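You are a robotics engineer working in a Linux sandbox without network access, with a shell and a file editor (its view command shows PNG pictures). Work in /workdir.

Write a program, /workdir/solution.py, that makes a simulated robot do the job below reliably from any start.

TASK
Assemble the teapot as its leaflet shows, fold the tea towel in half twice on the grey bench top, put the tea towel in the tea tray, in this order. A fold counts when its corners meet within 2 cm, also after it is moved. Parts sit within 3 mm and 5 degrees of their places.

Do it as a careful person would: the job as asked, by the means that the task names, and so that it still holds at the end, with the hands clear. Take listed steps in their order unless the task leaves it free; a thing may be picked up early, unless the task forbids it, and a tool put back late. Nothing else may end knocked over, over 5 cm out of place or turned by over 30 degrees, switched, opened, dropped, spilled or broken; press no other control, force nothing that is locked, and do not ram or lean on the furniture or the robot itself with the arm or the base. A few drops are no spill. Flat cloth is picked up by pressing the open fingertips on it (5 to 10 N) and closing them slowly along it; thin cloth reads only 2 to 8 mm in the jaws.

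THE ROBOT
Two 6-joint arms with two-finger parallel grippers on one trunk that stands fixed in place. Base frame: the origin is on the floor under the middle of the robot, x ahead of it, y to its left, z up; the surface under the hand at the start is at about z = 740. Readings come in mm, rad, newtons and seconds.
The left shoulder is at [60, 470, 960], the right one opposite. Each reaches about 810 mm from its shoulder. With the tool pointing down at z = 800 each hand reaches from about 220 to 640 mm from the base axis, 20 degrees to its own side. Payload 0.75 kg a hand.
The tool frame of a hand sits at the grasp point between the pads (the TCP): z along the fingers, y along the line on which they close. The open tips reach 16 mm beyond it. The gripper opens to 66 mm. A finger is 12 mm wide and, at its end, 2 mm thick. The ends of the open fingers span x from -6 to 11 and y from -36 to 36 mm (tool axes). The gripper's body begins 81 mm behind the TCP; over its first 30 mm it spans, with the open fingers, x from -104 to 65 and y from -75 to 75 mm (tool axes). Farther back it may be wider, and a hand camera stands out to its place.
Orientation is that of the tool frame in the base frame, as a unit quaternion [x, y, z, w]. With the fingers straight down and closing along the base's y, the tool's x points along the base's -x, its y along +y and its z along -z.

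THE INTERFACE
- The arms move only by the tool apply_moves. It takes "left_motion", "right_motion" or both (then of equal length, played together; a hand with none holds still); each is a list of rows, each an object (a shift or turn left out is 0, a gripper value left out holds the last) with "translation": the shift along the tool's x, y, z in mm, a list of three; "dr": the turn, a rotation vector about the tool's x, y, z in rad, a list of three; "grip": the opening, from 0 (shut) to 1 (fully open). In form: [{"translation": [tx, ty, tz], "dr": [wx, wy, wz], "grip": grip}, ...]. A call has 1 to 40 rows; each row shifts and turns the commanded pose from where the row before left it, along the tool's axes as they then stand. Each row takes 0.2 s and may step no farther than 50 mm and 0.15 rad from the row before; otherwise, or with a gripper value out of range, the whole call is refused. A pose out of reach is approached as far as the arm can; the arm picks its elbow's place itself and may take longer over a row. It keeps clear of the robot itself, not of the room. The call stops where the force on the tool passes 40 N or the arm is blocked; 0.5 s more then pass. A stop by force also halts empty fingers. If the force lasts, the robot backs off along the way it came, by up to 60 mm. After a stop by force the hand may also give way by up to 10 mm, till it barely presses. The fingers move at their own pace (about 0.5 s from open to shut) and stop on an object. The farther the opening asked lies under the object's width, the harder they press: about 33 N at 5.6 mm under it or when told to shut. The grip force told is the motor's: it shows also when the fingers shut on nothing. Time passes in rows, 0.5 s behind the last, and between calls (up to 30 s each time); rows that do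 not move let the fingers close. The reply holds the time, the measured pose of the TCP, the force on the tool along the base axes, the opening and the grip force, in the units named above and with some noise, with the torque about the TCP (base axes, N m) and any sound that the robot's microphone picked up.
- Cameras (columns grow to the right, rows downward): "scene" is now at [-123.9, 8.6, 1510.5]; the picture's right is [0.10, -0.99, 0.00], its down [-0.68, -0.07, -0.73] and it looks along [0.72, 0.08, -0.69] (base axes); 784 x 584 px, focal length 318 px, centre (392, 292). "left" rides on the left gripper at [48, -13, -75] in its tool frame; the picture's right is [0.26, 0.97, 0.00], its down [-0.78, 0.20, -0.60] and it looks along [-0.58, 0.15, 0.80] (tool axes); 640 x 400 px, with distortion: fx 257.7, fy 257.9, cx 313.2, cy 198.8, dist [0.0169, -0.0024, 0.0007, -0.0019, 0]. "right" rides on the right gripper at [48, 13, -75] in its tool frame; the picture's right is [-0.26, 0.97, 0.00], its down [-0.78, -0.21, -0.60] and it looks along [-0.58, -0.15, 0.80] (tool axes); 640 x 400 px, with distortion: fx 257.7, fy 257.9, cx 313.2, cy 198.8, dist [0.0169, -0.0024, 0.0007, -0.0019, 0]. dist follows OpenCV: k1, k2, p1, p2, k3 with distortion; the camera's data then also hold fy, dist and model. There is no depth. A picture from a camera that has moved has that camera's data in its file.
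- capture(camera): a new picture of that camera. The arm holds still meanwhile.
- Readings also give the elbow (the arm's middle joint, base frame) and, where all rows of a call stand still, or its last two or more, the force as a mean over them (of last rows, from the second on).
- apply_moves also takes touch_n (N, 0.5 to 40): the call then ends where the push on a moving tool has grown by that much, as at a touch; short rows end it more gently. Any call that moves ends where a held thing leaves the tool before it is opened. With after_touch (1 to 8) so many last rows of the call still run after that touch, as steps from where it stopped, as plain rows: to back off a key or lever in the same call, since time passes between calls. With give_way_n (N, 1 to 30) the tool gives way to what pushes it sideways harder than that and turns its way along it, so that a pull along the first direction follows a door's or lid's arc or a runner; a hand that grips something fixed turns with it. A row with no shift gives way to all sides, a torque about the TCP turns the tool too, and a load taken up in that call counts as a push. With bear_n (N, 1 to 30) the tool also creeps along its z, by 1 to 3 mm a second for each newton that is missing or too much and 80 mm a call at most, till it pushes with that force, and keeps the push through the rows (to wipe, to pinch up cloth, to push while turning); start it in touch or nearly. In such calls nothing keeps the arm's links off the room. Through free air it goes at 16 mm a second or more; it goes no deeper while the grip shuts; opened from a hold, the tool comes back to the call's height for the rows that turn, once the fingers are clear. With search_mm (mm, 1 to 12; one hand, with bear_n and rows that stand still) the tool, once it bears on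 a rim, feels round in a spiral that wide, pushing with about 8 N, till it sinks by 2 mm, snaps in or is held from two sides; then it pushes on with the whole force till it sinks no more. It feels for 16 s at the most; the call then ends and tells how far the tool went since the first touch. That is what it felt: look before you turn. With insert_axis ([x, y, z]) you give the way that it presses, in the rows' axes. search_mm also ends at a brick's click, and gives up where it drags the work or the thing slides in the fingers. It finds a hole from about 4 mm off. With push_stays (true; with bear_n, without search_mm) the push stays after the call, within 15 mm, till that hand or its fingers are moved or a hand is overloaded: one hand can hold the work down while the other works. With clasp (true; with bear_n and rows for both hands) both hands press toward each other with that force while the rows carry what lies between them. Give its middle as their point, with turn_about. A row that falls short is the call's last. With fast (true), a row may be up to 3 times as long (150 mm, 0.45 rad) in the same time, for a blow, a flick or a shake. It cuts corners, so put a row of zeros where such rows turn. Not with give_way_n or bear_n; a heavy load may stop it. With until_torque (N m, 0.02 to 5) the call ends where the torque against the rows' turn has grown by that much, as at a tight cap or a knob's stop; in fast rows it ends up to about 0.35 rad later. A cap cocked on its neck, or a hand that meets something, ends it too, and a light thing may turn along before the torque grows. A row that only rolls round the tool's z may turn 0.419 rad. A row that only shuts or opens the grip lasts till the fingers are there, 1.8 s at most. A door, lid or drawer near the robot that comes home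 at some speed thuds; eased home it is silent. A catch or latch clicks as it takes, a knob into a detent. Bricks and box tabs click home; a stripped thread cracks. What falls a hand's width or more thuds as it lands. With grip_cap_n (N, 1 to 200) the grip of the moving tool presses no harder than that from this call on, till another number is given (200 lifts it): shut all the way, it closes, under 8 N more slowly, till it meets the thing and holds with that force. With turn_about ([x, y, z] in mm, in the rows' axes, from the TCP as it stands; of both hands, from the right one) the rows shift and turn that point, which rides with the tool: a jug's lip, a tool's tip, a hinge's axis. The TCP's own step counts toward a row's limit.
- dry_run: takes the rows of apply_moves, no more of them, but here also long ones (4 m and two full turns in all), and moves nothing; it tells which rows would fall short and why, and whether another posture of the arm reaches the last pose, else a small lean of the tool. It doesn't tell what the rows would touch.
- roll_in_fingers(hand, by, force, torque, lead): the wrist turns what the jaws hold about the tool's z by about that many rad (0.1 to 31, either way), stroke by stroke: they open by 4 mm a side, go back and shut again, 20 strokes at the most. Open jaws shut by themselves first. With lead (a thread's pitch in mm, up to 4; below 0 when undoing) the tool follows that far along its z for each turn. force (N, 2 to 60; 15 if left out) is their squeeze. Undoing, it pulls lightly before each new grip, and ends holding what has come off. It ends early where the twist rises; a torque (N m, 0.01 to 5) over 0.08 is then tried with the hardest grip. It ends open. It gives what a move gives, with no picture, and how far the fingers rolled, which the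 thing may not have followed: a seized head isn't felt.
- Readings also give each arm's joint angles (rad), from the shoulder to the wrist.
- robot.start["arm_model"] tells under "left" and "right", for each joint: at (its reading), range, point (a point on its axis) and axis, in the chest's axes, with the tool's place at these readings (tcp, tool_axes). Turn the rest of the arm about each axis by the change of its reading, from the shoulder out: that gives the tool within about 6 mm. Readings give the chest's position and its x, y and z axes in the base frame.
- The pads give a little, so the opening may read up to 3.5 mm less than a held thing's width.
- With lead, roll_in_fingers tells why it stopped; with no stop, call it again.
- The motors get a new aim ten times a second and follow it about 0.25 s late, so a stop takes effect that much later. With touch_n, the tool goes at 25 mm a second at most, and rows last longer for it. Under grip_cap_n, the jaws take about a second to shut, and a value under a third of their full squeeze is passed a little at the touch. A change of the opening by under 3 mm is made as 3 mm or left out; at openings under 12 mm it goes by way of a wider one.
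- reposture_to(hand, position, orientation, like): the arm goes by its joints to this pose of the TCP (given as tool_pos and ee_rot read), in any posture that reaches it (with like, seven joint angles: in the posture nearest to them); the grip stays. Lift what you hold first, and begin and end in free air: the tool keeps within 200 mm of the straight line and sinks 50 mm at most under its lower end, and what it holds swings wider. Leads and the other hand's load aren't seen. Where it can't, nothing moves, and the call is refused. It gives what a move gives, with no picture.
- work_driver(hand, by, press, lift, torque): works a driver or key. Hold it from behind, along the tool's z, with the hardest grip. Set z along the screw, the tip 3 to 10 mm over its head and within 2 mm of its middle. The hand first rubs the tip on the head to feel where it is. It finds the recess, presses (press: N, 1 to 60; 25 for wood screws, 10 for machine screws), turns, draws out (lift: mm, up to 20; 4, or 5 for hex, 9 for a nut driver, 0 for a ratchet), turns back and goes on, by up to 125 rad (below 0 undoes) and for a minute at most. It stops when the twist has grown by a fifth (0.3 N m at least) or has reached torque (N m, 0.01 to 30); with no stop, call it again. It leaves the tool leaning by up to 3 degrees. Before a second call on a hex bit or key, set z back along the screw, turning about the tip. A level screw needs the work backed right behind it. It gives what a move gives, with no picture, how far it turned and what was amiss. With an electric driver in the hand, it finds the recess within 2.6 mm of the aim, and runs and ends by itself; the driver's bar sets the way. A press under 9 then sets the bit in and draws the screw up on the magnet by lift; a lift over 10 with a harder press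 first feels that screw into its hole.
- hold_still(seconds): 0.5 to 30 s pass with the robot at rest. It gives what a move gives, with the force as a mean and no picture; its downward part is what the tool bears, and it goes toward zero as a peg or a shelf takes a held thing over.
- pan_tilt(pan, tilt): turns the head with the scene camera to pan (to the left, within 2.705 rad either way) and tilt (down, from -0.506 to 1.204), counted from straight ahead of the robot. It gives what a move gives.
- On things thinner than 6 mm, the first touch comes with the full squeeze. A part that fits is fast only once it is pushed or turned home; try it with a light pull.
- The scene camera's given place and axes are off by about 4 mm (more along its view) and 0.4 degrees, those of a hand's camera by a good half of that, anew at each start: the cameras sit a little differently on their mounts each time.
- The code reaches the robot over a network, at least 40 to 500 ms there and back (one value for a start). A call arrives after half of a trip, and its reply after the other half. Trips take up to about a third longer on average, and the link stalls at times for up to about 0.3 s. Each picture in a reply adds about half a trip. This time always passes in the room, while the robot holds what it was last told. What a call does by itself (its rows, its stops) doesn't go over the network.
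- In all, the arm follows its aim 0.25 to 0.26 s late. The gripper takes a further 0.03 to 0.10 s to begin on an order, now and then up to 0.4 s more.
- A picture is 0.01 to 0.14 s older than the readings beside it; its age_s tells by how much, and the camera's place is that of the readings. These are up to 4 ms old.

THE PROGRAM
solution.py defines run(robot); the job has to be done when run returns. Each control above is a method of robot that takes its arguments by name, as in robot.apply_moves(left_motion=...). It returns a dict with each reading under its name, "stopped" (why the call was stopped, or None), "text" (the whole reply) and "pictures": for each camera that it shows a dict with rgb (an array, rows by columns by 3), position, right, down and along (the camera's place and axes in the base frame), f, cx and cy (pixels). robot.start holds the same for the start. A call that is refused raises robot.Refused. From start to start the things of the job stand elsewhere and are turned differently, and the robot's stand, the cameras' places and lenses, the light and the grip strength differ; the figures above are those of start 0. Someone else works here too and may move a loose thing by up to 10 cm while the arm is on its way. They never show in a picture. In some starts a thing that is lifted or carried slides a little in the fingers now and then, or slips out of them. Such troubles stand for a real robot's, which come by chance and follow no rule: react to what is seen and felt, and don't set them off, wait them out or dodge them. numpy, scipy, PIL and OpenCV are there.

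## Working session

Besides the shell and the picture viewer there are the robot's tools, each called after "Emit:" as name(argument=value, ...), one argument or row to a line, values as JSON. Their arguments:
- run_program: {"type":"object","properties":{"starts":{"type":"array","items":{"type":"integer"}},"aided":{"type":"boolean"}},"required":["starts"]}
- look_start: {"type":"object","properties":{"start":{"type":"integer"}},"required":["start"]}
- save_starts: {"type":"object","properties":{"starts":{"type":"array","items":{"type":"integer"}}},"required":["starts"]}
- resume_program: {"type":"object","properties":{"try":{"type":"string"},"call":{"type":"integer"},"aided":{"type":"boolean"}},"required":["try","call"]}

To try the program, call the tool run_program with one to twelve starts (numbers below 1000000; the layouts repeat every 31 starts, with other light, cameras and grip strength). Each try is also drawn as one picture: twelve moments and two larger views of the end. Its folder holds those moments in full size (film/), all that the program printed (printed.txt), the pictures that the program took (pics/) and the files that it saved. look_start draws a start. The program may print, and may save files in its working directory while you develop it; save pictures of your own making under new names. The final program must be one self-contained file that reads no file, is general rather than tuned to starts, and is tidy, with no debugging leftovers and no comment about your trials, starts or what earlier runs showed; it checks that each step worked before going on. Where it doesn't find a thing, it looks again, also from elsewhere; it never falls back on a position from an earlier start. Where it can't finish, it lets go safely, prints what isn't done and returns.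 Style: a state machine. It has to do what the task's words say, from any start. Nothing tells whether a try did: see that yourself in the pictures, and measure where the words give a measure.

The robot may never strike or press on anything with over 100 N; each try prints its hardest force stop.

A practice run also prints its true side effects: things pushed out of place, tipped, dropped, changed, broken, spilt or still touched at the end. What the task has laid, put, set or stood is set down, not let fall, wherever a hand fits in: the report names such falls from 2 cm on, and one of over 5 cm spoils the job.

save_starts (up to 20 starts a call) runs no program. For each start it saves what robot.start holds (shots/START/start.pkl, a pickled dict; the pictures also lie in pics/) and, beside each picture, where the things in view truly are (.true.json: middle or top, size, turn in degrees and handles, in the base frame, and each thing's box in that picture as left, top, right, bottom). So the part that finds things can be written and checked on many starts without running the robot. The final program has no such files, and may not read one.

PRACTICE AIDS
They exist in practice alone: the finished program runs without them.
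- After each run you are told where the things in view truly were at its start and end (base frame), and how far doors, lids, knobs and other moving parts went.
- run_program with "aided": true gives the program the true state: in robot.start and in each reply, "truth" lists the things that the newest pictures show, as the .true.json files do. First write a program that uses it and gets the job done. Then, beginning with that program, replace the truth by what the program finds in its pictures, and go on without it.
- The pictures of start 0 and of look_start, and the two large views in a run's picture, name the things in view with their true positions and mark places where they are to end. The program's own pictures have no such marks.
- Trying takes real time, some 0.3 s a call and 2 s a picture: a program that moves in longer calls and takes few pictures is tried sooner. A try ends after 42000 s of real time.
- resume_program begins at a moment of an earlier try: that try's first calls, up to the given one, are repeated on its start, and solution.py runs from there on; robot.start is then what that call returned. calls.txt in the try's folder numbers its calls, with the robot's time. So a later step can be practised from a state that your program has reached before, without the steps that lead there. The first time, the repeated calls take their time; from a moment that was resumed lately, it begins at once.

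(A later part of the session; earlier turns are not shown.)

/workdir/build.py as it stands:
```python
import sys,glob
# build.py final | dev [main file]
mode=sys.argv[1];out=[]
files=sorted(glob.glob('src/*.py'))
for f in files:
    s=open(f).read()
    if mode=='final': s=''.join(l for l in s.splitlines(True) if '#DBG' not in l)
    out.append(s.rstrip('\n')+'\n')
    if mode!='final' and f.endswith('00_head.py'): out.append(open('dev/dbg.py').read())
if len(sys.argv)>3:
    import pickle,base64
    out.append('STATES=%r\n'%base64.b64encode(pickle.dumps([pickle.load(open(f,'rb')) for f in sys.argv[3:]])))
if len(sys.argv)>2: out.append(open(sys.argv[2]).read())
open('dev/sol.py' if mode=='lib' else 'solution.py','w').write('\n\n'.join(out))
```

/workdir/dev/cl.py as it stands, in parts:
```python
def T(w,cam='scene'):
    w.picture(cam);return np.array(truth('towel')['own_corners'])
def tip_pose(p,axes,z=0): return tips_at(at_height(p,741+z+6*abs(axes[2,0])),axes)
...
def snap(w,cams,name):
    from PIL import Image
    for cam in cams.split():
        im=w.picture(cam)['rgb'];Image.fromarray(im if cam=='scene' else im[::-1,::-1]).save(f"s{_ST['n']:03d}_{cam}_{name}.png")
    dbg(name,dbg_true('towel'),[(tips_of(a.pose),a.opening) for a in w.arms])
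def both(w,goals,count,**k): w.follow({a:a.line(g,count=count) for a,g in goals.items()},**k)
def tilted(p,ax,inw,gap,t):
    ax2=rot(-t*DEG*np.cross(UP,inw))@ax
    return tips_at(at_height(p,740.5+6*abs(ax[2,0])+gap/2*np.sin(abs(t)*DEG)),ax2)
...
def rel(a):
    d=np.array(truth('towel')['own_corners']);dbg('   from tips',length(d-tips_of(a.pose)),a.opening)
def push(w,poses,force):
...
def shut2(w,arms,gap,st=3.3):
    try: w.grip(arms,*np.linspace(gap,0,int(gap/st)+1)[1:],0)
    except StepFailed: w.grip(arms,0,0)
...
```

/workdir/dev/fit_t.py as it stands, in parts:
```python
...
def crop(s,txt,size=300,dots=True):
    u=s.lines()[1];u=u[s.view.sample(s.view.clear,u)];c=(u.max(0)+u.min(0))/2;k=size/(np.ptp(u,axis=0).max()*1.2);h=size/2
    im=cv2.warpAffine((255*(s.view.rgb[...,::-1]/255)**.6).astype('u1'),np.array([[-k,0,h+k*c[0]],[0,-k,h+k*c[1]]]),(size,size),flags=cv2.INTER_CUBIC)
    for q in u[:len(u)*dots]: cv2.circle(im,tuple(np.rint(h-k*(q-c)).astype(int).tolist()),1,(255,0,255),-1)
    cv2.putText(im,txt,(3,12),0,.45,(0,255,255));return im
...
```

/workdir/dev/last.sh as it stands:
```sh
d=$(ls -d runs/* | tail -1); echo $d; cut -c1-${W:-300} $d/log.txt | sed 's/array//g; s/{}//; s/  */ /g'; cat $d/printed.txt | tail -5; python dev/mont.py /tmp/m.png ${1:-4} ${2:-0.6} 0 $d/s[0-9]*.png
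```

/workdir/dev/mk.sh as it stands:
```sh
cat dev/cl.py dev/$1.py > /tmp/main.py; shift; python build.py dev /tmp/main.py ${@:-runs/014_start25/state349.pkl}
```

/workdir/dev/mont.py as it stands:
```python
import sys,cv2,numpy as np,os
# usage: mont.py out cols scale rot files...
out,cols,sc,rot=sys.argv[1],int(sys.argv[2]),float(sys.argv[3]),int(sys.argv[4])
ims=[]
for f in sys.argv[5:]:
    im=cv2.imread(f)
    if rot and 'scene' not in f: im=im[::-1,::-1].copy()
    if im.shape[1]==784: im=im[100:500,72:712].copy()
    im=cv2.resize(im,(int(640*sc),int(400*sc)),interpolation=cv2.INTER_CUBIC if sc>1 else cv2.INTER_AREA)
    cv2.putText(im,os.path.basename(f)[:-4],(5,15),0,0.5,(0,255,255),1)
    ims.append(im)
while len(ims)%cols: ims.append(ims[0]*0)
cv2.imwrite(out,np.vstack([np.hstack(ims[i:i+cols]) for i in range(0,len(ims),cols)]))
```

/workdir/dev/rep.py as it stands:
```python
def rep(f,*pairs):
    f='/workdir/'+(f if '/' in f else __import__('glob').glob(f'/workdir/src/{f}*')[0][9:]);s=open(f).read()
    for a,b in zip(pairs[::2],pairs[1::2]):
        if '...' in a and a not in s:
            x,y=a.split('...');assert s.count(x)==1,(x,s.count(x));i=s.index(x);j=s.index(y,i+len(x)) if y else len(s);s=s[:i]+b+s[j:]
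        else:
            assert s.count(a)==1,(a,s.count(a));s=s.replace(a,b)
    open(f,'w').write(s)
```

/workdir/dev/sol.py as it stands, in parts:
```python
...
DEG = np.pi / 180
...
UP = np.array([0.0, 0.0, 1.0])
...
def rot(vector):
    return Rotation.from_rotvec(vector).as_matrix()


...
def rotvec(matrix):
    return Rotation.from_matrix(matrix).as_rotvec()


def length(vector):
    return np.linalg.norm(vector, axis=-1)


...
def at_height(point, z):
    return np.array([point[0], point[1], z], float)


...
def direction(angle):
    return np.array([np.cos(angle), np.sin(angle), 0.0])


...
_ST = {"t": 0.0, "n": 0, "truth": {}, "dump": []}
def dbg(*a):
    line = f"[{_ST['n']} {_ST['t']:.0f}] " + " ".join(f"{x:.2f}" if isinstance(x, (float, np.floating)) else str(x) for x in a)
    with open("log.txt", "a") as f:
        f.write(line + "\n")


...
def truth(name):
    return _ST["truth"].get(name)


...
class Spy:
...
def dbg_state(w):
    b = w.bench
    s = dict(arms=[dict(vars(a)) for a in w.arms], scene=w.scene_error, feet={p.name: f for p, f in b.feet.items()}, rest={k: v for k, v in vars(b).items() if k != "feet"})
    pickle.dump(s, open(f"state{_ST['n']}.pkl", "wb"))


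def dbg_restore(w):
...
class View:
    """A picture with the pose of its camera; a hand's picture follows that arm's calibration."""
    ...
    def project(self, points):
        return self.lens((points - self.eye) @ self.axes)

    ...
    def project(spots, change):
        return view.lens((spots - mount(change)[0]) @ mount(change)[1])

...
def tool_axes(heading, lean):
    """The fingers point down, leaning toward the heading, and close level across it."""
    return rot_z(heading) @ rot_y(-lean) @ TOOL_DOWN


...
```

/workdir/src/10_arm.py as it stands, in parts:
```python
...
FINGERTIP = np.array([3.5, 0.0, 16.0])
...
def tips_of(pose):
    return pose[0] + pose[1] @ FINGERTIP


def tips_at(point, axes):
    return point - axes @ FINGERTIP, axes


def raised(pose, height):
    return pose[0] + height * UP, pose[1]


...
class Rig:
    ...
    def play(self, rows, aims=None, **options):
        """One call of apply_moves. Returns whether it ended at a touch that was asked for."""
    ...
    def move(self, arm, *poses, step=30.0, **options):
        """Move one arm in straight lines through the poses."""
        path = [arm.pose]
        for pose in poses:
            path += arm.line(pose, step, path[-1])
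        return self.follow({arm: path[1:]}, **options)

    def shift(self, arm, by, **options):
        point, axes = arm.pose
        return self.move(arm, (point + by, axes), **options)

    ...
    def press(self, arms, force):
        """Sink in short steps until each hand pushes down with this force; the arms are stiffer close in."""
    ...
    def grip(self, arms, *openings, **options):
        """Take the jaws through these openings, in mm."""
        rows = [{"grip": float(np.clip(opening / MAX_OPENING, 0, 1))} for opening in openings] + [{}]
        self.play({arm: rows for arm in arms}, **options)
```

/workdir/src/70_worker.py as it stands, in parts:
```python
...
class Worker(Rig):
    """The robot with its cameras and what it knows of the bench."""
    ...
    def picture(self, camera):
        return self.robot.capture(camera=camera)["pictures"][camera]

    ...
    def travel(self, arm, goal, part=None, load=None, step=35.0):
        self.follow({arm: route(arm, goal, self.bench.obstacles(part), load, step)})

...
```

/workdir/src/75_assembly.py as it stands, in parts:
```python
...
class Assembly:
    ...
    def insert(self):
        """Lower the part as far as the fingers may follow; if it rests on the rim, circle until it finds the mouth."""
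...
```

View /tmp/m.png

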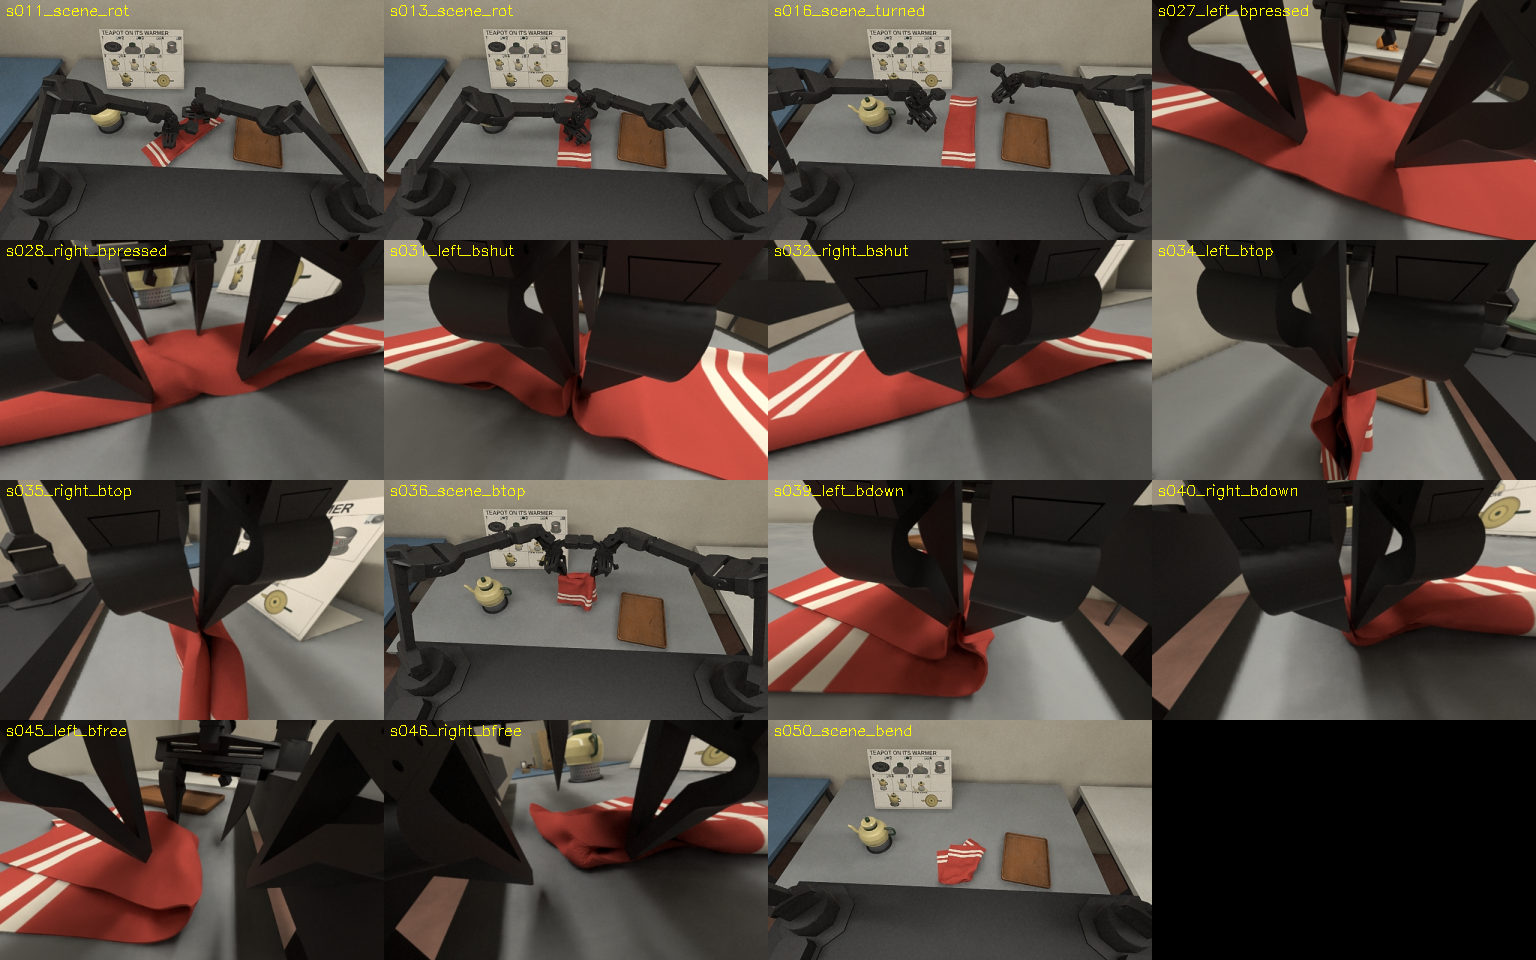

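```bash
cd /workdir && cat >> dev/cl.py <<'EOF'
def zoom(w,a,name,at=None,size=(110,70)):
    from PIL import Image
    v=View(w.picture(a.side),a);x,y=v.project(tips_of(a.pose) if at is None else at).astype(int)
    Image.fromarray(v.rgb).crop((x-size[0],y-size[1],x+size[0],y+size[1])).rotate(180).resize((640,400),Image.BICUBIC).save(f"s{_ST['n']:03d}_{name}.png")
    return np.array(truth('towel')['own_corners'])
def safe_grip(w,arms,*o,**k):
    try: w.grip(arms,*o,**k)
    except StepFailed: pass
EOF
cat > dev/m3.py <<'EOF'
def run(robot):
    w=Worker(Spy(robot));dbg_restore(w);L,R=w.arms;c=T(w)
    for k,(lean,t) in enumerate([(5,0),(5,1.5),(5,-1.5)]):
        ax=tool_axes(-90*DEG,lean*DEG);pose=tilted(np.array([431,72,0.]),ax,np.array([1.,0,0]),60,t);pose=raised(pose,1)
        w.grip([L],60,grip_cap_n=200);w.move(L,raised(pose,30));push(w,{L:pose},8);c=zoom(w,L,f'{k}_60');last=60
        for g in (45,30,18,9,0):
            safe_grip(w,[L],*np.linspace(last,g,4)[1:]);last=g
            d=zoom(w,L,f'{k}_{g}');dbg(g,L.opening,(d-c)[:,0],(d-c)[:,1],L.force,tips_of(L.pose))
        w.shift(L,25*UP,step=5);zoom(w,L,f'{k}_up');dbg('up',L.opening)
        w.move(L,pose,step=5);w.press([L],6);w.grip([L],*np.linspace(0,60,10)[1:]);w.shift(L,25*UP,step=5);d=zoom(w,L,f'{k}_undone');dbg('undone',(d-c)[:,0],(d-c)[:,1])
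EOF
sh dev/mk.sh m3 runs/030_start25/state16.pkl
```

```text
(no output)
```

Emit:
resume_program(
  try="030_start25",
  call=395,
  aided=true,
)

```text
start 25: the program ran to its end; ended at 876 s after 90 calls; force stops 0; side effects: none; picture: runs/031_start25/film.png
truly, at the start (base frame, mm): teapot warmer base middle [428.0, 413.0, 746.0], turned -87.0 degrees; candle dish middle [589.0, -254.0, 746.0], turned -119.0 degrees; tealight middle [590.0, -155.0, 748.0], turned 68.0 degrees; warmer ring middle [579.0, 463.0, 762.0], turned 78.0 degrees; enamel teapot middle [278.0, 435.0, 786.0], turned -85.0 degrees; tea strainer middle [454.0, 564.0, 773.0], turned -144.0 degrees; teapot lid middle [713.0, -420.0, 756.0], turned 56.0 degrees; tea towel middle [439.0, 104.0, 741.0], its own corners [[289.0, -99.0, 741.0], [570.0, -104.0, 741.0], [582.0, 299.0, 741.0], [301.0, 303.0, 743.0]], 100% lying open; grey bench top top [550.0, 100.0, 740.0], turned -90.0 degrees; tray top [373.0, -267.0, 746.0], turned -100.0 degrees; teapot leaflet middle [766.0, 300.0, 873.0], turned -88.0 degrees
truly, at the end (base frame, mm): teapot warmer base middle [428.0, 413.0, 746.0], turned -87.0 degrees; warmer ring middle [427.0, 413.0, 768.0], turned 71.0 degrees; enamel teapot middle [428.0, 414.0, 831.0], turned -90.0 degrees; tea towel middle [432.0, 41.0, 743.0], its own corners [[635.0, 81.0, 741.0], [622.0, 99.0, 741.0], [276.0, 155.0, 741.0], [253.0, 125.0, 741.0]], 53% lying open; grey bench top top [550.0, 100.0, 740.0], turned -90.0 degrees; tray top [373.0, -267.0, 746.0], turned -100.0 degrees; tea tray middle [373.0, -267.0, 749.0], turned -100.0 degrees; teapot leaflet middle [766.0, 300.0, 873.0], turned -88.0 degrees
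```

```bash
cd /workdir && W=160 sh dev/last.sh 8 0.38
```

```text
runs/031_start25
[9 762] push base [1.2] [[[1.0, 1.1], [0.7, 2.8], [0.2, 7.5], [0.3, 9.7]]] [([ 1.1, -2.4, 0.3])]
[12 764] 45 43.40 [-3. -5. 13. 13.] [5. 6. 8. 8.] [-0.7 0. 12.2] [433.8 68.2 742.5]
[14 767] 30 30.40 [ -3. -16. 23. 23.] [ 5. 17. 17. 16.] [-0.4 -0.2 12.3] [433.6 67.8 742.5]
[16 769] 18 17.10 [ -4. -19. 30. 31.] [ 6. 20. 24. 23.] [ 0.2 -0.9 14.6] [433.1 67. 742.2]
[17 770] TEXT ['stopped in row 1 (left hand): the held thing left the tool; the commanded pose is now the measured one']
[18 770] 9 14.70 [ -4. -21. 31. 31.] [ 9. 23. 27. 26.] [-0.1 1.9 4.5] [432.8 67.2 742.4]
[20 772] 0 2.40 [ -4. -22. 46. 33.] [ 9. 25. 40. 29.] [ 1.8 -0.6 2.3] [433. 67.3 742.4]
[22 775] up 2.40
[32 790] undone [ -5. -18. 26. 9.] [ 6. 19. 29. 12.]
[41 803] push base [1.9] [[[1.0, -1.3], [0.5, 3.7], [0.6, 4.7], [0.5, 7.7], [0.2, 10.2]]] [([ 3.7, -2.6, 0.2])]
[44 810] 45 45.10 [ 0. 0. 12. 8.] [0. 0. 5. 4.] [-1.8 2. 10.3] [436. 66.6 743.2]
[46 812] 30 29.40 [-3. -3. 23. 18.] [ 5. 3. 11. 11.] [-0.3 -0.3 11.2] [436.3 65.9 742.6]
[48 820] 18 18.50 [-5. -5. 34. 28.] [ 8. 6. 18. 18.] [-0.6 0.2 10.5] [436.4 65.3 742.6]
[50 821] 9 10.50 [-7. -7. 38. 35.] [10. 8. 20. 21.] [-1.8 2.2 8.5] [436.2 65. 742.5]
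[52 823] 0 8.80 [-8. -8. 38. 35.] [11. 8. 21. 21.] [ 0.8 -1.4 13. ] [436.8 64.7 742.4]
[54 826] up 7.70
[61 836] undone [-4. -3. 26. 22.] [ 9. 7. 26. 23.]
[71 850] push base [2.4] [[[1.8, -0.9], [0.5, 0.2], [0.4, 2.0], [-0.0, 3.8], [-0.3, 7.2], [-0.5, 9.2]]] [([ 6.3, -4.8, -0.5])]
[74 852] 45 43.80 [-3. -3. 0. 0.] [1. 1. 0. 0.] [-1.2 2.4 11.4] [439.5 66.1 742.3]
[76 854] 30 30.10 [-13. -12. 9. 1.] [9. 5. 3. 1.] [-3.1 3.4 11.1] [439.1 66. 742.3]
[78 856] 18 16.40 [-17. -15. 18. 5.] [12. 8. 8. 3.] [-0.1 2.3 11.2] [439.9 66.1 742.3]
[80 857] 9 11.20 [-17. -15. 18. 5.] [12. 8. 8. 3.] [-1.5 2.4 12.2] [438.8 65.3 742.3]
[82 864] 0 4.90 [-14. -12. 22. 11.] [13. 8. 8. 3.] [-2.3 1.6 14. ] [438. 64.9 742.3]
[84 867] up 3.80
[90 876] undone [ 9. 14. -3. -12.] [ -9. -11. 4. -4.]
```

View /tmp/m.png

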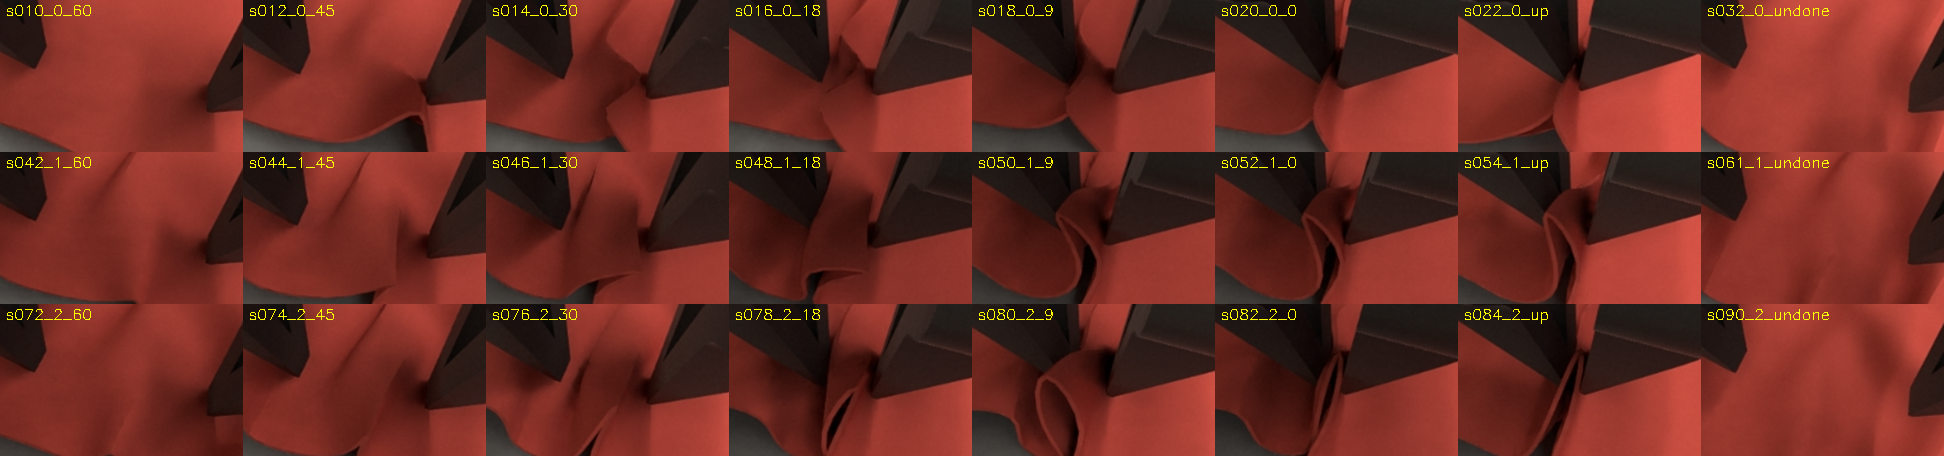

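```bash
cd /workdir && python - <<'EOF'
import sys;sys.path.insert(0,'dev')
from rep import rep
rep('10','''        self.force = np.array(reply[side + "_ft_force"])
''','''        self.force = np.array(reply[side + "_ft_force"])
        self.moment = np.array(reply[side + "_moment"])
''','self.force = np.zeros(3)','self.force = self.moment = np.zeros(3)')
EOF
cat > dev/m4.py <<'EOF'
def run(robot):
    w=Worker(Spy(robot));dbg_restore(w);L,R=w.arms;c=T(w);ax=tool_axes(-90*DEG,5*DEG)
    w.grip([L],60,grip_cap_n=200);w.move(L,tip_pose([431,72],ax,30))
    for force in (25,10):
      for t in (0.5,-2,0,-1.5,-0.5,-1):
        pose=raised(tilted(np.array([431,72,0.]),ax,np.array([1.,0,0]),60,t),1)
        w.move(L,raised(pose,12),step=5);w.move(L,raised(pose,1),step=4);w.press([L],force);c=T(w,'left')
        r0=(L.force[2],L.moment[1]*100,np.arcsin(L.pose[1][2,1])/DEG*10,tips_of(L.pose)[2])
        safe_grip(w,[L],56,52,48,44);d=T(w,'left');dbg(force,t,np.array(r0),(d-c)[:,0],np.array([L.force[2],L.moment[1]*100]))
        safe_grip(w,[L],48,52,56,60);w.shift(L,12*UP,step=5)
EOF
sh dev/mk.sh m4 runs/030_start25/state16.pkl
```

```text
(no output)
```

Emit:
resume_program(
  try="030_start25",
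  call=395,
  aided=true,
)

```text
start 25: the program ran to its end; ended at 1000 s after 197 calls; force stops 0; side effects: none; picture: runs/032_start25/film.png
truly, at the start (base frame, mm): teapot warmer base middle [428.0, 413.0, 746.0], turned -87.0 degrees; candle dish middle [589.0, -254.0, 746.0], turned -119.0 degrees; tealight middle [590.0, -155.0, 748.0], turned 68.0 degrees; warmer ring middle [579.0, 463.0, 762.0], turned 78.0 degrees; enamel teapot middle [278.0, 435.0, 786.0], turned -85.0 degrees; tea strainer middle [454.0, 564.0, 773.0], turned -144.0 degrees; teapot lid middle [713.0, -420.0, 756.0], turned 56.0 degrees; tea towel middle [439.0, 104.0, 741.0], its own corners [[289.0, -99.0, 741.0], [570.0, -104.0, 741.0], [582.0, 299.0, 741.0], [301.0, 303.0, 743.0]], 100% lying open; grey bench top top [550.0, 100.0, 740.0], turned -90.0 degrees; tray top [373.0, -267.0, 746.0], turned -100.0 degrees; teapot leaflet middle [766.0, 300.0, 873.0], turned -88.0 degrees
truly, at the end (base frame, mm): teapot warmer base middle [428.0, 413.0, 746.0], turned -87.0 degrees; warmer ring middle [427.0, 413.0, 768.0], turned 71.0 degrees; enamel teapot middle [428.0, 414.0, 831.0], turned -90.0 degrees; tea towel middle [440.0, 18.0, 743.0], its own corners [[642.0, 79.0, 741.0], [634.0, 87.0, 743.0], [254.0, 97.0, 742.0], [259.0, 95.0, 741.0]], 51% lying open; grey bench top top [550.0, 100.0, 740.0], turned -90.0 degrees; tray top [373.0, -267.0, 746.0], turned -100.0 degrees; tea tray middle [373.0, -267.0, 749.0], turned -100.0 degrees; teapot leaflet middle [766.0, 300.0, 873.0], turned -88.0 degrees
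```

```bash
cd /workdir && W=160 sh dev/last.sh 8 0.38 2>&1 | head -20
```

```text
runs/032_start25
[19 773] 25 0.50 [ 25.7 85. 16.5 742.7] [ 1. 0. 10. 10.] [24. 54.]
[39 798] 25 -2 [ 25.1 -43. -1.9 742.4] [-1. -2. 14. 13.] [ 22.4 -18. ]
[57 820] 25 0 [ 26.7 57. 5.9 741.9] [-5. -6. 10. 11.] [25.7 21. ]
[77 845] 25 -1.50 [ 25.4 -25. -0.3 742.2] [ 0. -1. 14. 14.] [24.8 2. ]
[94 866] 25 -0.50 [ 25.3 6. 1.8 742. ] [ 0. 0. 13. 13.] [23.1 9. ]
[113 890] 25 -1 [ 26.2 14. 2.6 742.1] [-1. -1. 11. 11.] [28. 18.]
[122 902] 10 0.50 [ 11. 26. 6. 742.1] [-6. -6. 9. 9.] [13.5 22. ]
[139 924] 10 -2 [ 14.7 -30. -6.8 742.7] [-3. -3. 8. 7.] [12.9 -1. ]
[152 941] 10 0 [ 12. 23. 3.5 742.3] [-6. -6. 10. 9.] [12.9 18. ]
[167 960] 10 -1.50 [ 10.1 -20. -7.7 742.6] [ 0. 0. 9. 10.] [ 7.8 -1. ]
[180 977] 10 -0.50 [ 12. 11. 2. 741.9] [ 0. 0. 12. 11.] [10. 17.]
[195 996] 10 -1 [ 12.5 -28. -6.1 742.2] [ 0. 0. 12. 11.] [ 9.6 -18. ]
[ WARN:0@0.014] global loadsave.cpp:275 findDecoder imread_('runs/032_start25/s[0-9]*.png'): can't open/read file: check file path/integrity
Traceback (most recent call last):
  File "/workdir/dev/mont.py", line 8, in <module>
    if im.shape[1]==784: im=im[100:500,72:712].copy()
       ^^^^^^^^
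AttributeError: 'NoneType' object has no attribute 'shape'
```

```bash
cd /workdir && cat >> dev/cl.py <<'EOF'
def firm(w,arms,force):
    """press and level by the torque"""
    for _ in range(14):
        rows={}
        for a in arms:
            ax=a.pose[1];axis=np.cross(ax[:,1],UP);m=a.moment@axis;lack=force-a.force[2]
            if lack>2 or abs(m)>0.2*force*a.opening/2000+.03:
                st=np.clip(lack/5,0,2)*max(length((a.pose[0]-a.shoulder)[:2])/280,1.2);tu=rot(axis*np.clip(m*2.0,-1,1)*DEG)
                off=ax@FINGERTIP
                rows[a]=[{"translation":((-st*UP+off-tu@off)@ax).tolist(),"dr":rotvec(ax.T@tu@ax).tolist()},{},{}]
        if not rows: break
        w.play(rows)
    dbg('firm',_,[np.array([a.force[2],100*a.moment@np.cross(a.pose[1][:,1],UP),np.arcsin(a.pose[1][2,1])/DEG*10]) for a in arms])
def shut3(w,arms,gap,force,last=15):
    for _ in range(4):
        try:
            g=min(a.opening for a in arms);w.grip(arms,*np.arange(g-3.3,last,-3.3),0);return
        except StepFailed:
            if max(a.opening for a in arms)<12: break
            firm(w,arms,force)
    safe_grip(w,arms,0,0)
EOF
cat > dev/m5.py <<'EOF'
def run(robot):
    w=Worker(Spy(robot));dbg_restore(w);L,R=w.arms;c=T(w)
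    for k,(x,gap,force,lean) in enumerate([(431,60,25,5),(350,60,25,25),(500,44,25,25),(390,44,25,5),(470,66,18,25),(310,50,18,25)]):
        c=T(w,'left');y=np.interp(x,c[[3,0],0],c[[3,0],1])-17;pose=tip_pose([x,y],tool_axes(-90*DEG,lean*DEG),1)
        w.grip([L],gap,grip_cap_n=200);w.move(L,raised(pose,30));w.move(L,raised(pose,1),step=5);firm(w,[L],force);c=T(w,'left')
        shut3(w,[L],gap,force);d=zoom(w,L,f'{k}_shut');dbg(x,gap,force,'open',L.opening,(d-c)[:,0],L.force,tips_of(L.pose)-tips_of(pose))
        w.move(L,raised(pose,70),step=6);d=zoom(w,L,f'{k}_up',size=(190,120));dbg('   up',L.opening,(d-c)[:,0])
        w.move(L,pose,step=6);firm(w,[L],15);safe_grip(w,[L],*np.linspace(0,gap,10)[1:]);w.grip([L],gap);w.move(L,raised(pose,35),step=6);d=T(w,'left');dbg('   undone',(d-c)[:,0])
EOF
sh dev/mk.sh m5 runs/030_start25/state16.pkl
```

```text
(no output)
```

Emit:
resume_program(
  try="030_start25",
  call=395,
  aided=true,
)

```text
start 25: the program ran to its end; ended at 1085 s after 230 calls; force stops 0; side effects: none; picture: runs/033_start25/film.png
truly, at the start (base frame, mm): teapot warmer base middle [428.0, 413.0, 746.0], turned -87.0 degrees; candle dish middle [589.0, -254.0, 746.0], turned -119.0 degrees; tealight middle [590.0, -155.0, 748.0], turned 68.0 degrees; warmer ring middle [579.0, 463.0, 762.0], turned 78.0 degrees; enamel teapot middle [278.0, 435.0, 786.0], turned -85.0 degrees; tea strainer middle [454.0, 564.0, 773.0], turned -144.0 degrees; teapot lid middle [713.0, -420.0, 756.0], turned 56.0 degrees; tea towel middle [439.0, 104.0, 741.0], its own corners [[289.0, -99.0, 741.0], [570.0, -104.0, 741.0], [582.0, 299.0, 741.0], [301.0, 303.0, 743.0]], 100% lying open; grey bench top top [550.0, 100.0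, 740.0], turned -90.0 degrees; tray top [373.0, -267.0, 746.0], turned -100.0 degrees; teapot leaflet middle [766.0, 300.0, 873.0], turned -88.0 degrees
truly, at the end (base frame, mm): teapot warmer base middle [428.0, 413.0, 746.0], turned -87.0 degrees; warmer ring middle [427.0, 413.0, 768.0], turned 71.0 degrees; enamel teapot middle [428.0, 414.0, 831.0], turned -90.0 degrees; tea towel middle [410.0, 66.0, 748.0], its own corners [[597.0, 126.0, 741.0], [448.0, 168.0, 741.0], [298.0, 162.0, 741.0], [358.0, 135.0, 741.0]], 44% lying open; grey bench top top [550.0, 100.0, 740.0], turned -90.0 degrees; tray top [373.0, -267.0, 746.0], turned -100.0 degrees; tea tray middle [373.0, -267.0, 749.0], turned -100.0 degrees
```

```bash
cd /workdir && W=130 sh dev/last.sh 6 0.45 2>&1 | head -50
```

```text
runs/033_start25
[14 766] firm 9 [([23.9, 1.9, 0.6])]
[16 769] TEXT ['stopped in row 4 (left hand): the held thing left the tool; the commanded pose is now the measured one']
[30 788] firm 13 [([22. , 11.1, 0.7])]
[31 790] TEXT ['stopped in row 4 (left hand): the held thing left the tool; the commanded pose is now the measured one']
[42 803] firm 11 [([23.3, 9.2, 1.2])]
[44 806] 431 60 25 open 2.80 [ -4. -17. 61. 62.] [-3.7 4. 21.2] [ 28.2 -35.5 0.3]
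[46 810] up 2.80 [-29. -64. 37. 39.]
[61 830] firm 13 [([16.4, -5. , -1.9])]
[65 836] undone [-24. -56. 22. 23.]
[78 852] firm 9 [([ 23.2, -13. , -4.4])]
[81 861] 350 60 25 open 8.40 [ 0. 0. 30. 28.] [-3.4 2.6 22.3] [ 3.7 -15.1 -0.6]
[83 865] up 3.10 [ 5. 8. 70. 71.]
[98 884] firm 13 [([ 14.7, -13. , -2. ])]
[102 891] undone [ 6. 8. 29. 74.]
[117 910] firm 11 [([24. , 10.1, 3.2])]
[120 918] 500 44 25 open 8.00 [-18. -21. -3. -3.] [ 0.2 0.3 21.2] [ 12.4 -13.4 -0.3]
[122 922] up 2.40 [-37. -87. -5. -5.]
[127 930] firm 4 [([13.5, -2. , -1.5])]
[131 936] undone [ -7. -44. -5. -5.]
[144 952] firm 9 [([ 23.4, -12. , -5.6])]
[146 954] TEXT ['stopped in row 4 (left hand): the held thing left the tool; the commanded pose is now the measured one']
[157 968] firm 11 [([23. , -6. , -9.7])]
[159 975] 390 44 25 open 8.40 [-1. 0. 33. 29.] [-1.1 2.8 25.1] [ 15.7 -19.1 -1.8]
[161 979] up 1.80 [ 0. 0. 22. 15.]
[169 991] firm 7 [([15.1, 2. , -3.2])]
[173 998] undone [ 0. 0. -2. -2.]
[186 1014] firm 9 [([16.7, 10. , 13.4])]
[189 1019] 470 66 18 open 2.40 [ 0. -22. -1. 0.] [-0.5 1.8 14.5] [15.2 -6.7 -1.1]
[191 1023] up 2.40 [ -9. -86. -1. 0.]
[200 1036] firm 8 [([14.8, 3. , 0.6])]
[204 1047] undone [ -34. -123. 0. -2.]
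[213 1059] firm 5 [([ 17.6, -11. , 8.9])]
[216 1063] 310 50 18 open 2.40 [ 0. 0. 6. -20.] [ 0.9 -0.8 14.9] [ 3.7 -10.4 -0.7]
[218 1067] up 2.40 [ 0. 1. -6. -16.]
[226 1079] firm 7 [([15.2, 0. , 2.5])]
[230 1085] undone [0. 1. 2. 8.]
```

View /tmp/m.png

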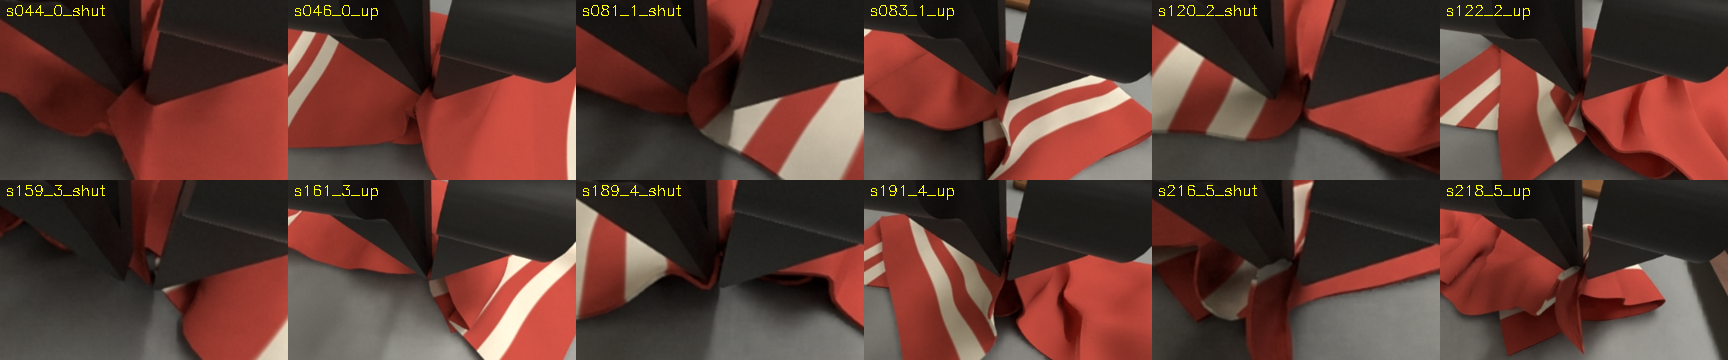

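```bash
cd /workdir && cat > dev/m6.py <<'EOF'
def run(robot):
    w=Worker(Spy(robot));dbg_restore(w);L,R=w.arms;c=T(w)
    w.grip([R],12,30);w.shift(R,60*UP,step=8);w.grip([R],66)
    w.move(R,(np.array([470,60,830.]),tool_axes(120*DEG,45*DEG)))
    p=L.pose
    for dx,z in ((10,50),(40,95),(90,130),(110,170),(110,230)):
        w.move(L,(p[0]+[dx,-0.1*z,z],p[1]),step=10);snap(w,'left right scene',f'z{z}');d=np.array(truth('towel')['own_corners']);dbg('   rel',(d[2:]-tips_of(L.pose)).tolist().__repr__()[:0],*(d[2:]-tips_of(L.pose)))
EOF
sh dev/mk.sh m6 runs/029_start25/state32.pkl
```

```text
(no output)
```

Emit:
resume_program(
  try="029_start25",
  call=370,
  aided=true,
)

```text
start 25: the program ran to its end; ended at 717 s after 25 calls; force stops 0; side effects: tt towel is still touched; picture: runs/034_start25/film.png
truly, at the start (base frame, mm): teapot warmer base middle [428.0, 413.0, 746.0], turned -87.0 degrees; candle dish middle [589.0, -254.0, 746.0], turned -119.0 degrees; tealight middle [590.0, -155.0, 748.0], turned 68.0 degrees; warmer ring middle [579.0, 463.0, 762.0], turned 78.0 degrees; enamel teapot middle [278.0, 435.0, 786.0], turned -85.0 degrees; tea strainer middle [454.0, 564.0, 773.0], turned -144.0 degrees; teapot lid middle [713.0, -420.0, 756.0], turned 56.0 degrees; tea towel middle [439.0, 104.0, 741.0], its own corners [[289.0, -99.0, 741.0], [570.0, -104.0, 741.0], [582.0, 299.0, 741.0], [301.0, 303.0, 743.0]], 100% lying open; grey bench top top [550.0, 100.0, 740.0], turned -90.0 degrees; tray top [373.0, -267.0, 746.0], turned -100.0 degrees; teapot leaflet middle [766.0, 300.0, 873.0], turned -88.0 degrees
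truly, at the end (base frame, mm): teapot warmer base middle [428.0, 413.0, 746.0], turned -87.0 degrees; warmer ring middle [427.0, 413.0, 768.0], turned 71.0 degrees; enamel teapot middle [428.0, 414.0, 831.0], turned -90.0 degrees; tea strainer middle [428.0, 414.0, 855.0], turned 149.0 degrees; teapot lid middle [429.0, 414.0, 897.0], turned 152.0 degrees; tea towel middle [388.0, 159.0, 826.0], its own corners [[398.0, -2.0, 741.0], [408.0, 2.0, 743.0], [388.0, 280.0, 862.0], [355.0, 252.0, 862.0]], 29% lying open; grey bench top top [550.0, 100.0, 740.0], turned -90.0 degrees; tray top [373.0, -267.0, 746.0], turned -100.0 degrees; tea tray middle [373.0, -267.0, 749.0], turned -100.0 degrees; teapot leaflet middle [766.0, 300.0, 873.0], turned -88.0 degrees
```

```bash
cd /workdir && W=130 sh dev/last.sh 3 0.6 2>&1 | head -50
```

```text
runs/034_start25
[9 703] z50 TRUE [[401, -119, 741], [409, -112, 743], [402, 290, 742], [400, 284, 741]] top 815.0 open 0.48 d01 11 d23 6 d03 403 d
[9 703] rel [ 96.4 28.2 -57.4] [ 94.4 22.2 -58.4]
[13 707] z95 TRUE [[395, -108, 741], [404, -102, 743], [383, 296, 741], [378, 293, 741]] top 859.0 open 0.43 d01 11 d23 6 d03 401 
[13 707] rel [ 46.5 40.2 -102.4] [ 41.5 37.2 -102.4]
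[17 710] z130 TRUE [[383, -87, 741], [392, -83, 743], [385, 291, 762], [346, 271, 761]] top 895.0 open 0.37 d01 10 d23 44 d03 360 
[17 710] rel [ -0.5 37.5 -117.3] [ -39.5 17.5 -118.3]
[21 713] z170 TRUE [[382, -57, 741], [392, -53, 743], [398, 288, 804], [357, 263, 804]] top 935.0 open 0.36 d01 11 d23 48 d03 327 
[21 713] rel [ -7.8 40.8 -115.9] [ -48.8 15.8 -115.9]
[25 716] z230 TRUE [[398, -2, 741], [408, 2, 743], [388, 280, 862], [354, 252, 862]] top 992.0 open 0.29 d01 11 d23 44 d03 285 d12
[25 716] rel [ -18.1 39.1 -114.2] [ -52.1 11.1 -114.2]
```

View /tmp/m.png

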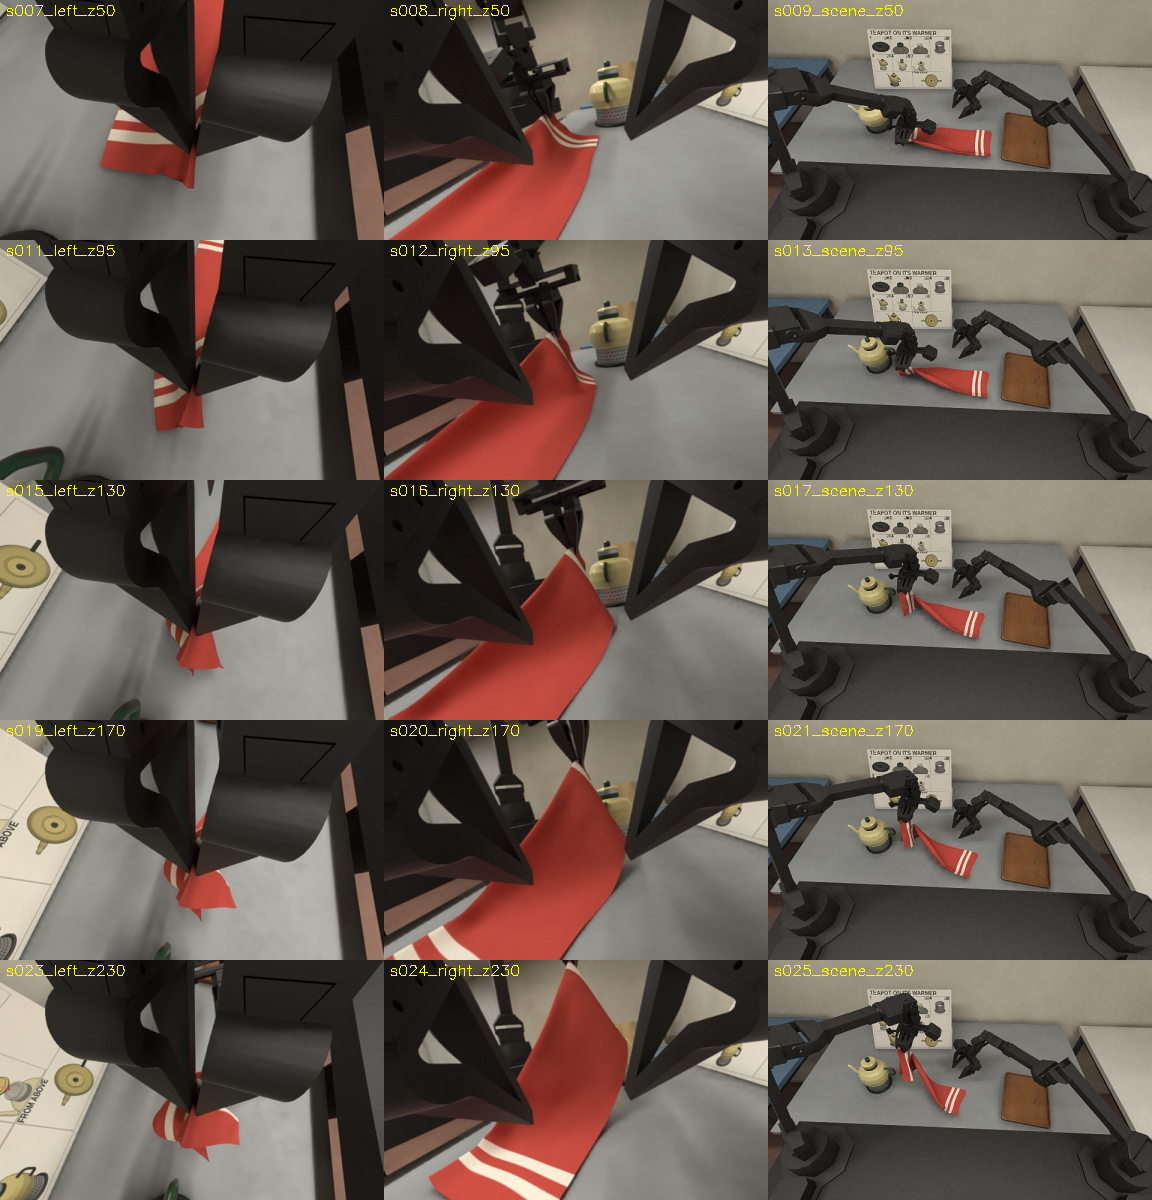

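```bash
cd /workdir && cat >> dev/cl.py <<'EOF'
def hand(h,lean,side):
    """side>0: fingers point toward tool +y's opposite (so that the +y finger is lowest)"""
    return tool_axes(h*DEG,lean*DEG)@rot(np.array([side*DEG,0,0]))
def finger_at(p,ax,gap,s=1): return tips_at(np.array(p,float)-s*gap/2*ax[:,1],ax)
def close_on(w,a,gap,to=0,s=1,n=6):
    rows=[{"translation":[0,s*(gap-to)/2/n,0],"grip":g/66} for g in np.linspace(gap,to,n+1)[1:]]+[{},{},{}]
    try: w.play({a:rows})
    except StepFailed: w.grip([a],to,to)
EOF
cat > dev/m7.py <<'EOF'
def run(robot):
    w=Worker(Spy(robot));dbg_restore(w);L,R=w.arms;c=T(w);k=(c[0]+c[1])/2
    ax=hand(-90,20,0);p=tip_pose(k+[-134+12,12,0],ax,1)
    w.grip([L],50,grip_cap_n=200);w.travel(L,raised(p,35));w.move(L,raised(p,1),step=5);w.press([L],4);snap(w,'left','pressed')
    shut2(w,[L],50);w.move(L,tip_pose(k+[-68,12,0],ax,85),step=8);snap(w,'left','lift');c=T(w);k=(c[0]+c[1])/2
    sc=hand(195,0,45);dbg(sc*100);h=direction(105*DEG)
    at=lambda back,z,g=66:finger_at(at_height(k+[-32,0,0]+(18-back)*h,743+z),sc,g)
    w.grip([R],66,grip_cap_n=200);w.travel(R,at(50,60));w.move(R,at(35,10),step=8);snap(w,'right','before')
    w.move(R,at(25,1),at(0,0),step=4);snap(w,'right left','in')
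    w.move(L,tip_pose(k+[-120,12,0],ax,20),step=8);snap(w,'right left','over')
    w.grip([R],50);w.move(R,at(0,0,50),step=4);close_on(w,R,50);snap(w,'right left','shut');rel(R)
    both(w,{a:raised(a.pose,60) for a in w.arms},6);snap(w,'right left scene','up');rel(R);dbg_state(w)
EOF
sh dev/mk.sh m7 runs/029_start25/state32.pkl
```

```text
(no output)
```

Emit:
resume_program(
  try="029_start25",
  call=379,
  aided=true,
)

```text
start 25: the program ran to its end; ended at 774 s after 35 calls; force stops 1, the hardest at 40 N; side effects: tt towel is still touched; picture: runs/035_start25/film.png
truly, at the start (base frame, mm): teapot warmer base middle [428.0, 413.0, 746.0], turned -87.0 degrees; candle dish middle [589.0, -254.0, 746.0], turned -119.0 degrees; tealight middle [590.0, -155.0, 748.0], turned 68.0 degrees; warmer ring middle [579.0, 463.0, 762.0], turned 78.0 degrees; enamel teapot middle [278.0, 435.0, 786.0], turned -85.0 degrees; tea strainer middle [454.0, 564.0, 773.0], turned -144.0 degrees; teapot lid middle [713.0, -420.0, 756.0], turned 56.0 degrees; tea towel middle [439.0, 104.0, 741.0], its own corners [[289.0, -99.0, 741.0], [570.0, -104.0, 741.0], [582.0, 299.0, 741.0], [301.0, 303.0, 743.0]], 100% lying open; grey bench top top [550.0, 100.0, 740.0], turned -90.0 degrees; tray top [373.0, -267.0, 746.0], turned -100.0 degrees; teapot leaflet middle [766.0, 300.0, 873.0], turned -88.0 degrees
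truly, at the end (base frame, mm): teapot warmer base middle [428.0, 413.0, 746.0], turned -87.0 degrees; warmer ring middle [427.0, 413.0, 768.0], turned 71.0 degrees; enamel teapot middle [428.0, 414.0, 831.0], turned -90.0 degrees; tea strainer middle [428.0, 414.0, 855.0], turned 149.0 degrees; teapot lid middle [429.0, 414.0, 897.0], turned 152.0 degrees; tea towel middle [327.0, 38.0, 758.0], its own corners [[373.0, -167.0, 765.0], [376.0, -166.0, 767.0], [401.0, 230.0, 742.0], [399.0, 224.0, 741.0]], 47% lying open; grey bench top top [550.0, 100.0, 740.0], turned -90.0 degrees; tray top [370.0, -232.0, 746.0], turned -103.0 degrees; tea tray middle [370.0, -232.0, 749.0], turned -103.0 degrees
```

```bash
cd /workdir && W=240 sh dev/last.sh 4 0.6 2>&1 | head -50
```

```text
runs/035_start25
[9 730] pressed TRUE [[402, -129, 741], [411, -123, 743], [414, 280, 742], [412, 273, 741]] top 758.0 open 0.53 d01 11 d23 7 d03 402 d12 403 d02 409 d13 396 [(([ 288.6, -115.4, 743.5]), 50.0), (([ 230.8, -658.2, 1044.3]), 65.5
[10 736] TEXT ['stopped in row 14 (left hand): the held thing left the tool; the commanded pose is now the measured one']
[13 741] lift TRUE [[404, -150, 747], [410, -143, 747], [405, 258, 742], [403, 252, 741]] top 852.0 open 0.44 d01 9 d23 6 d03 402 d12 401 d02 408 d13 395 [(([ 339.2, -114.5, 836.8]), 1.8), (([ 230.8, -658.2, 1044.3]), 65.5)]
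[14 741] [[ 96.6 18.3 -18.3]
 [ 25.9 -68.3 68.3]
 [ 0. -70.7 -70.7]]
[19 756] before TRUE [[400, -150, 745], [404, -143, 747], [405, 258, 742], [403, 252, 741]] top 852.0 open 0.44 d01 8 d23 6 d03 402 d12 401 d02 408 d13 395 [(([ 339.2, -114.5, 836.8]), 1.8), (([ 375.5, -138.6, 782.9]), 64.8)]
[22 760] in TRUE [[399, -140, 745], [412, -139, 751], [405, 259, 742], [403, 252, 741]] top 852.0 open 0.43 d01 14 d23 7 d03 392 d12 398 d02 399 d13 391 [(([ 339.4, -114.4, 836.8]), 1.8), (([ 384.7, -109.3, 781.4]), 63.7)]
[25 764] over TRUE [[403, -140, 752], [412, -134, 762], [406, 257, 742], [404, 251, 741]] top 787.0 open 0.5 d01 15 d23 6 d03 391 d12 392 d02 397 d13 386 [(([ 291.1, -136.7, 772.2]), 1.8), (([ 384.8, -108.8, 780.9]), 63.0)]
[28 769] TEXT ['stops so far: 1, the hardest at 40 N', 'stopped in row 2 (right hand): the force on the tool passed its limit at 40 N (the readings are from after the stop); the commanded pose is now the measured one']
[29 770] TEXT ['stops so far: 1, the hardest at 40 N']
[31 770] shut TRUE [[399, -135, 756], [403, -108, 770], [406, 256, 742], [404, 250, 741]] top 784.0 open 0.5 d01 31 d23 6 d03 385 d12 365 d02 391 d13 359 [(([ 287.3, -136.1, 768.8]), 1.8), (([ 375.5, -108.8, 768.7]), 0.0)]
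[31 770] from tips [ 37.4 27.6 367.1 361. ] 0.00
[32 773] TEXT ['stops so far: 1, the hardest at 40 N']
[35 773] up TRUE [[373, -167, 765], [376, -166, 767], [401, 230, 742], [399, 224, 741]] top 848.0 open 0.47 d01 4 d23 6 d03 393 d12 398 d02 399 d13 392 [(([ 288.9, -137.1, 833.2]), 1.8), (([ 377.8, -108.5, 831.6]), 0.0)]
[35 773] from tips [ 88.8 86.5 350.9 345.2] 0.00
```

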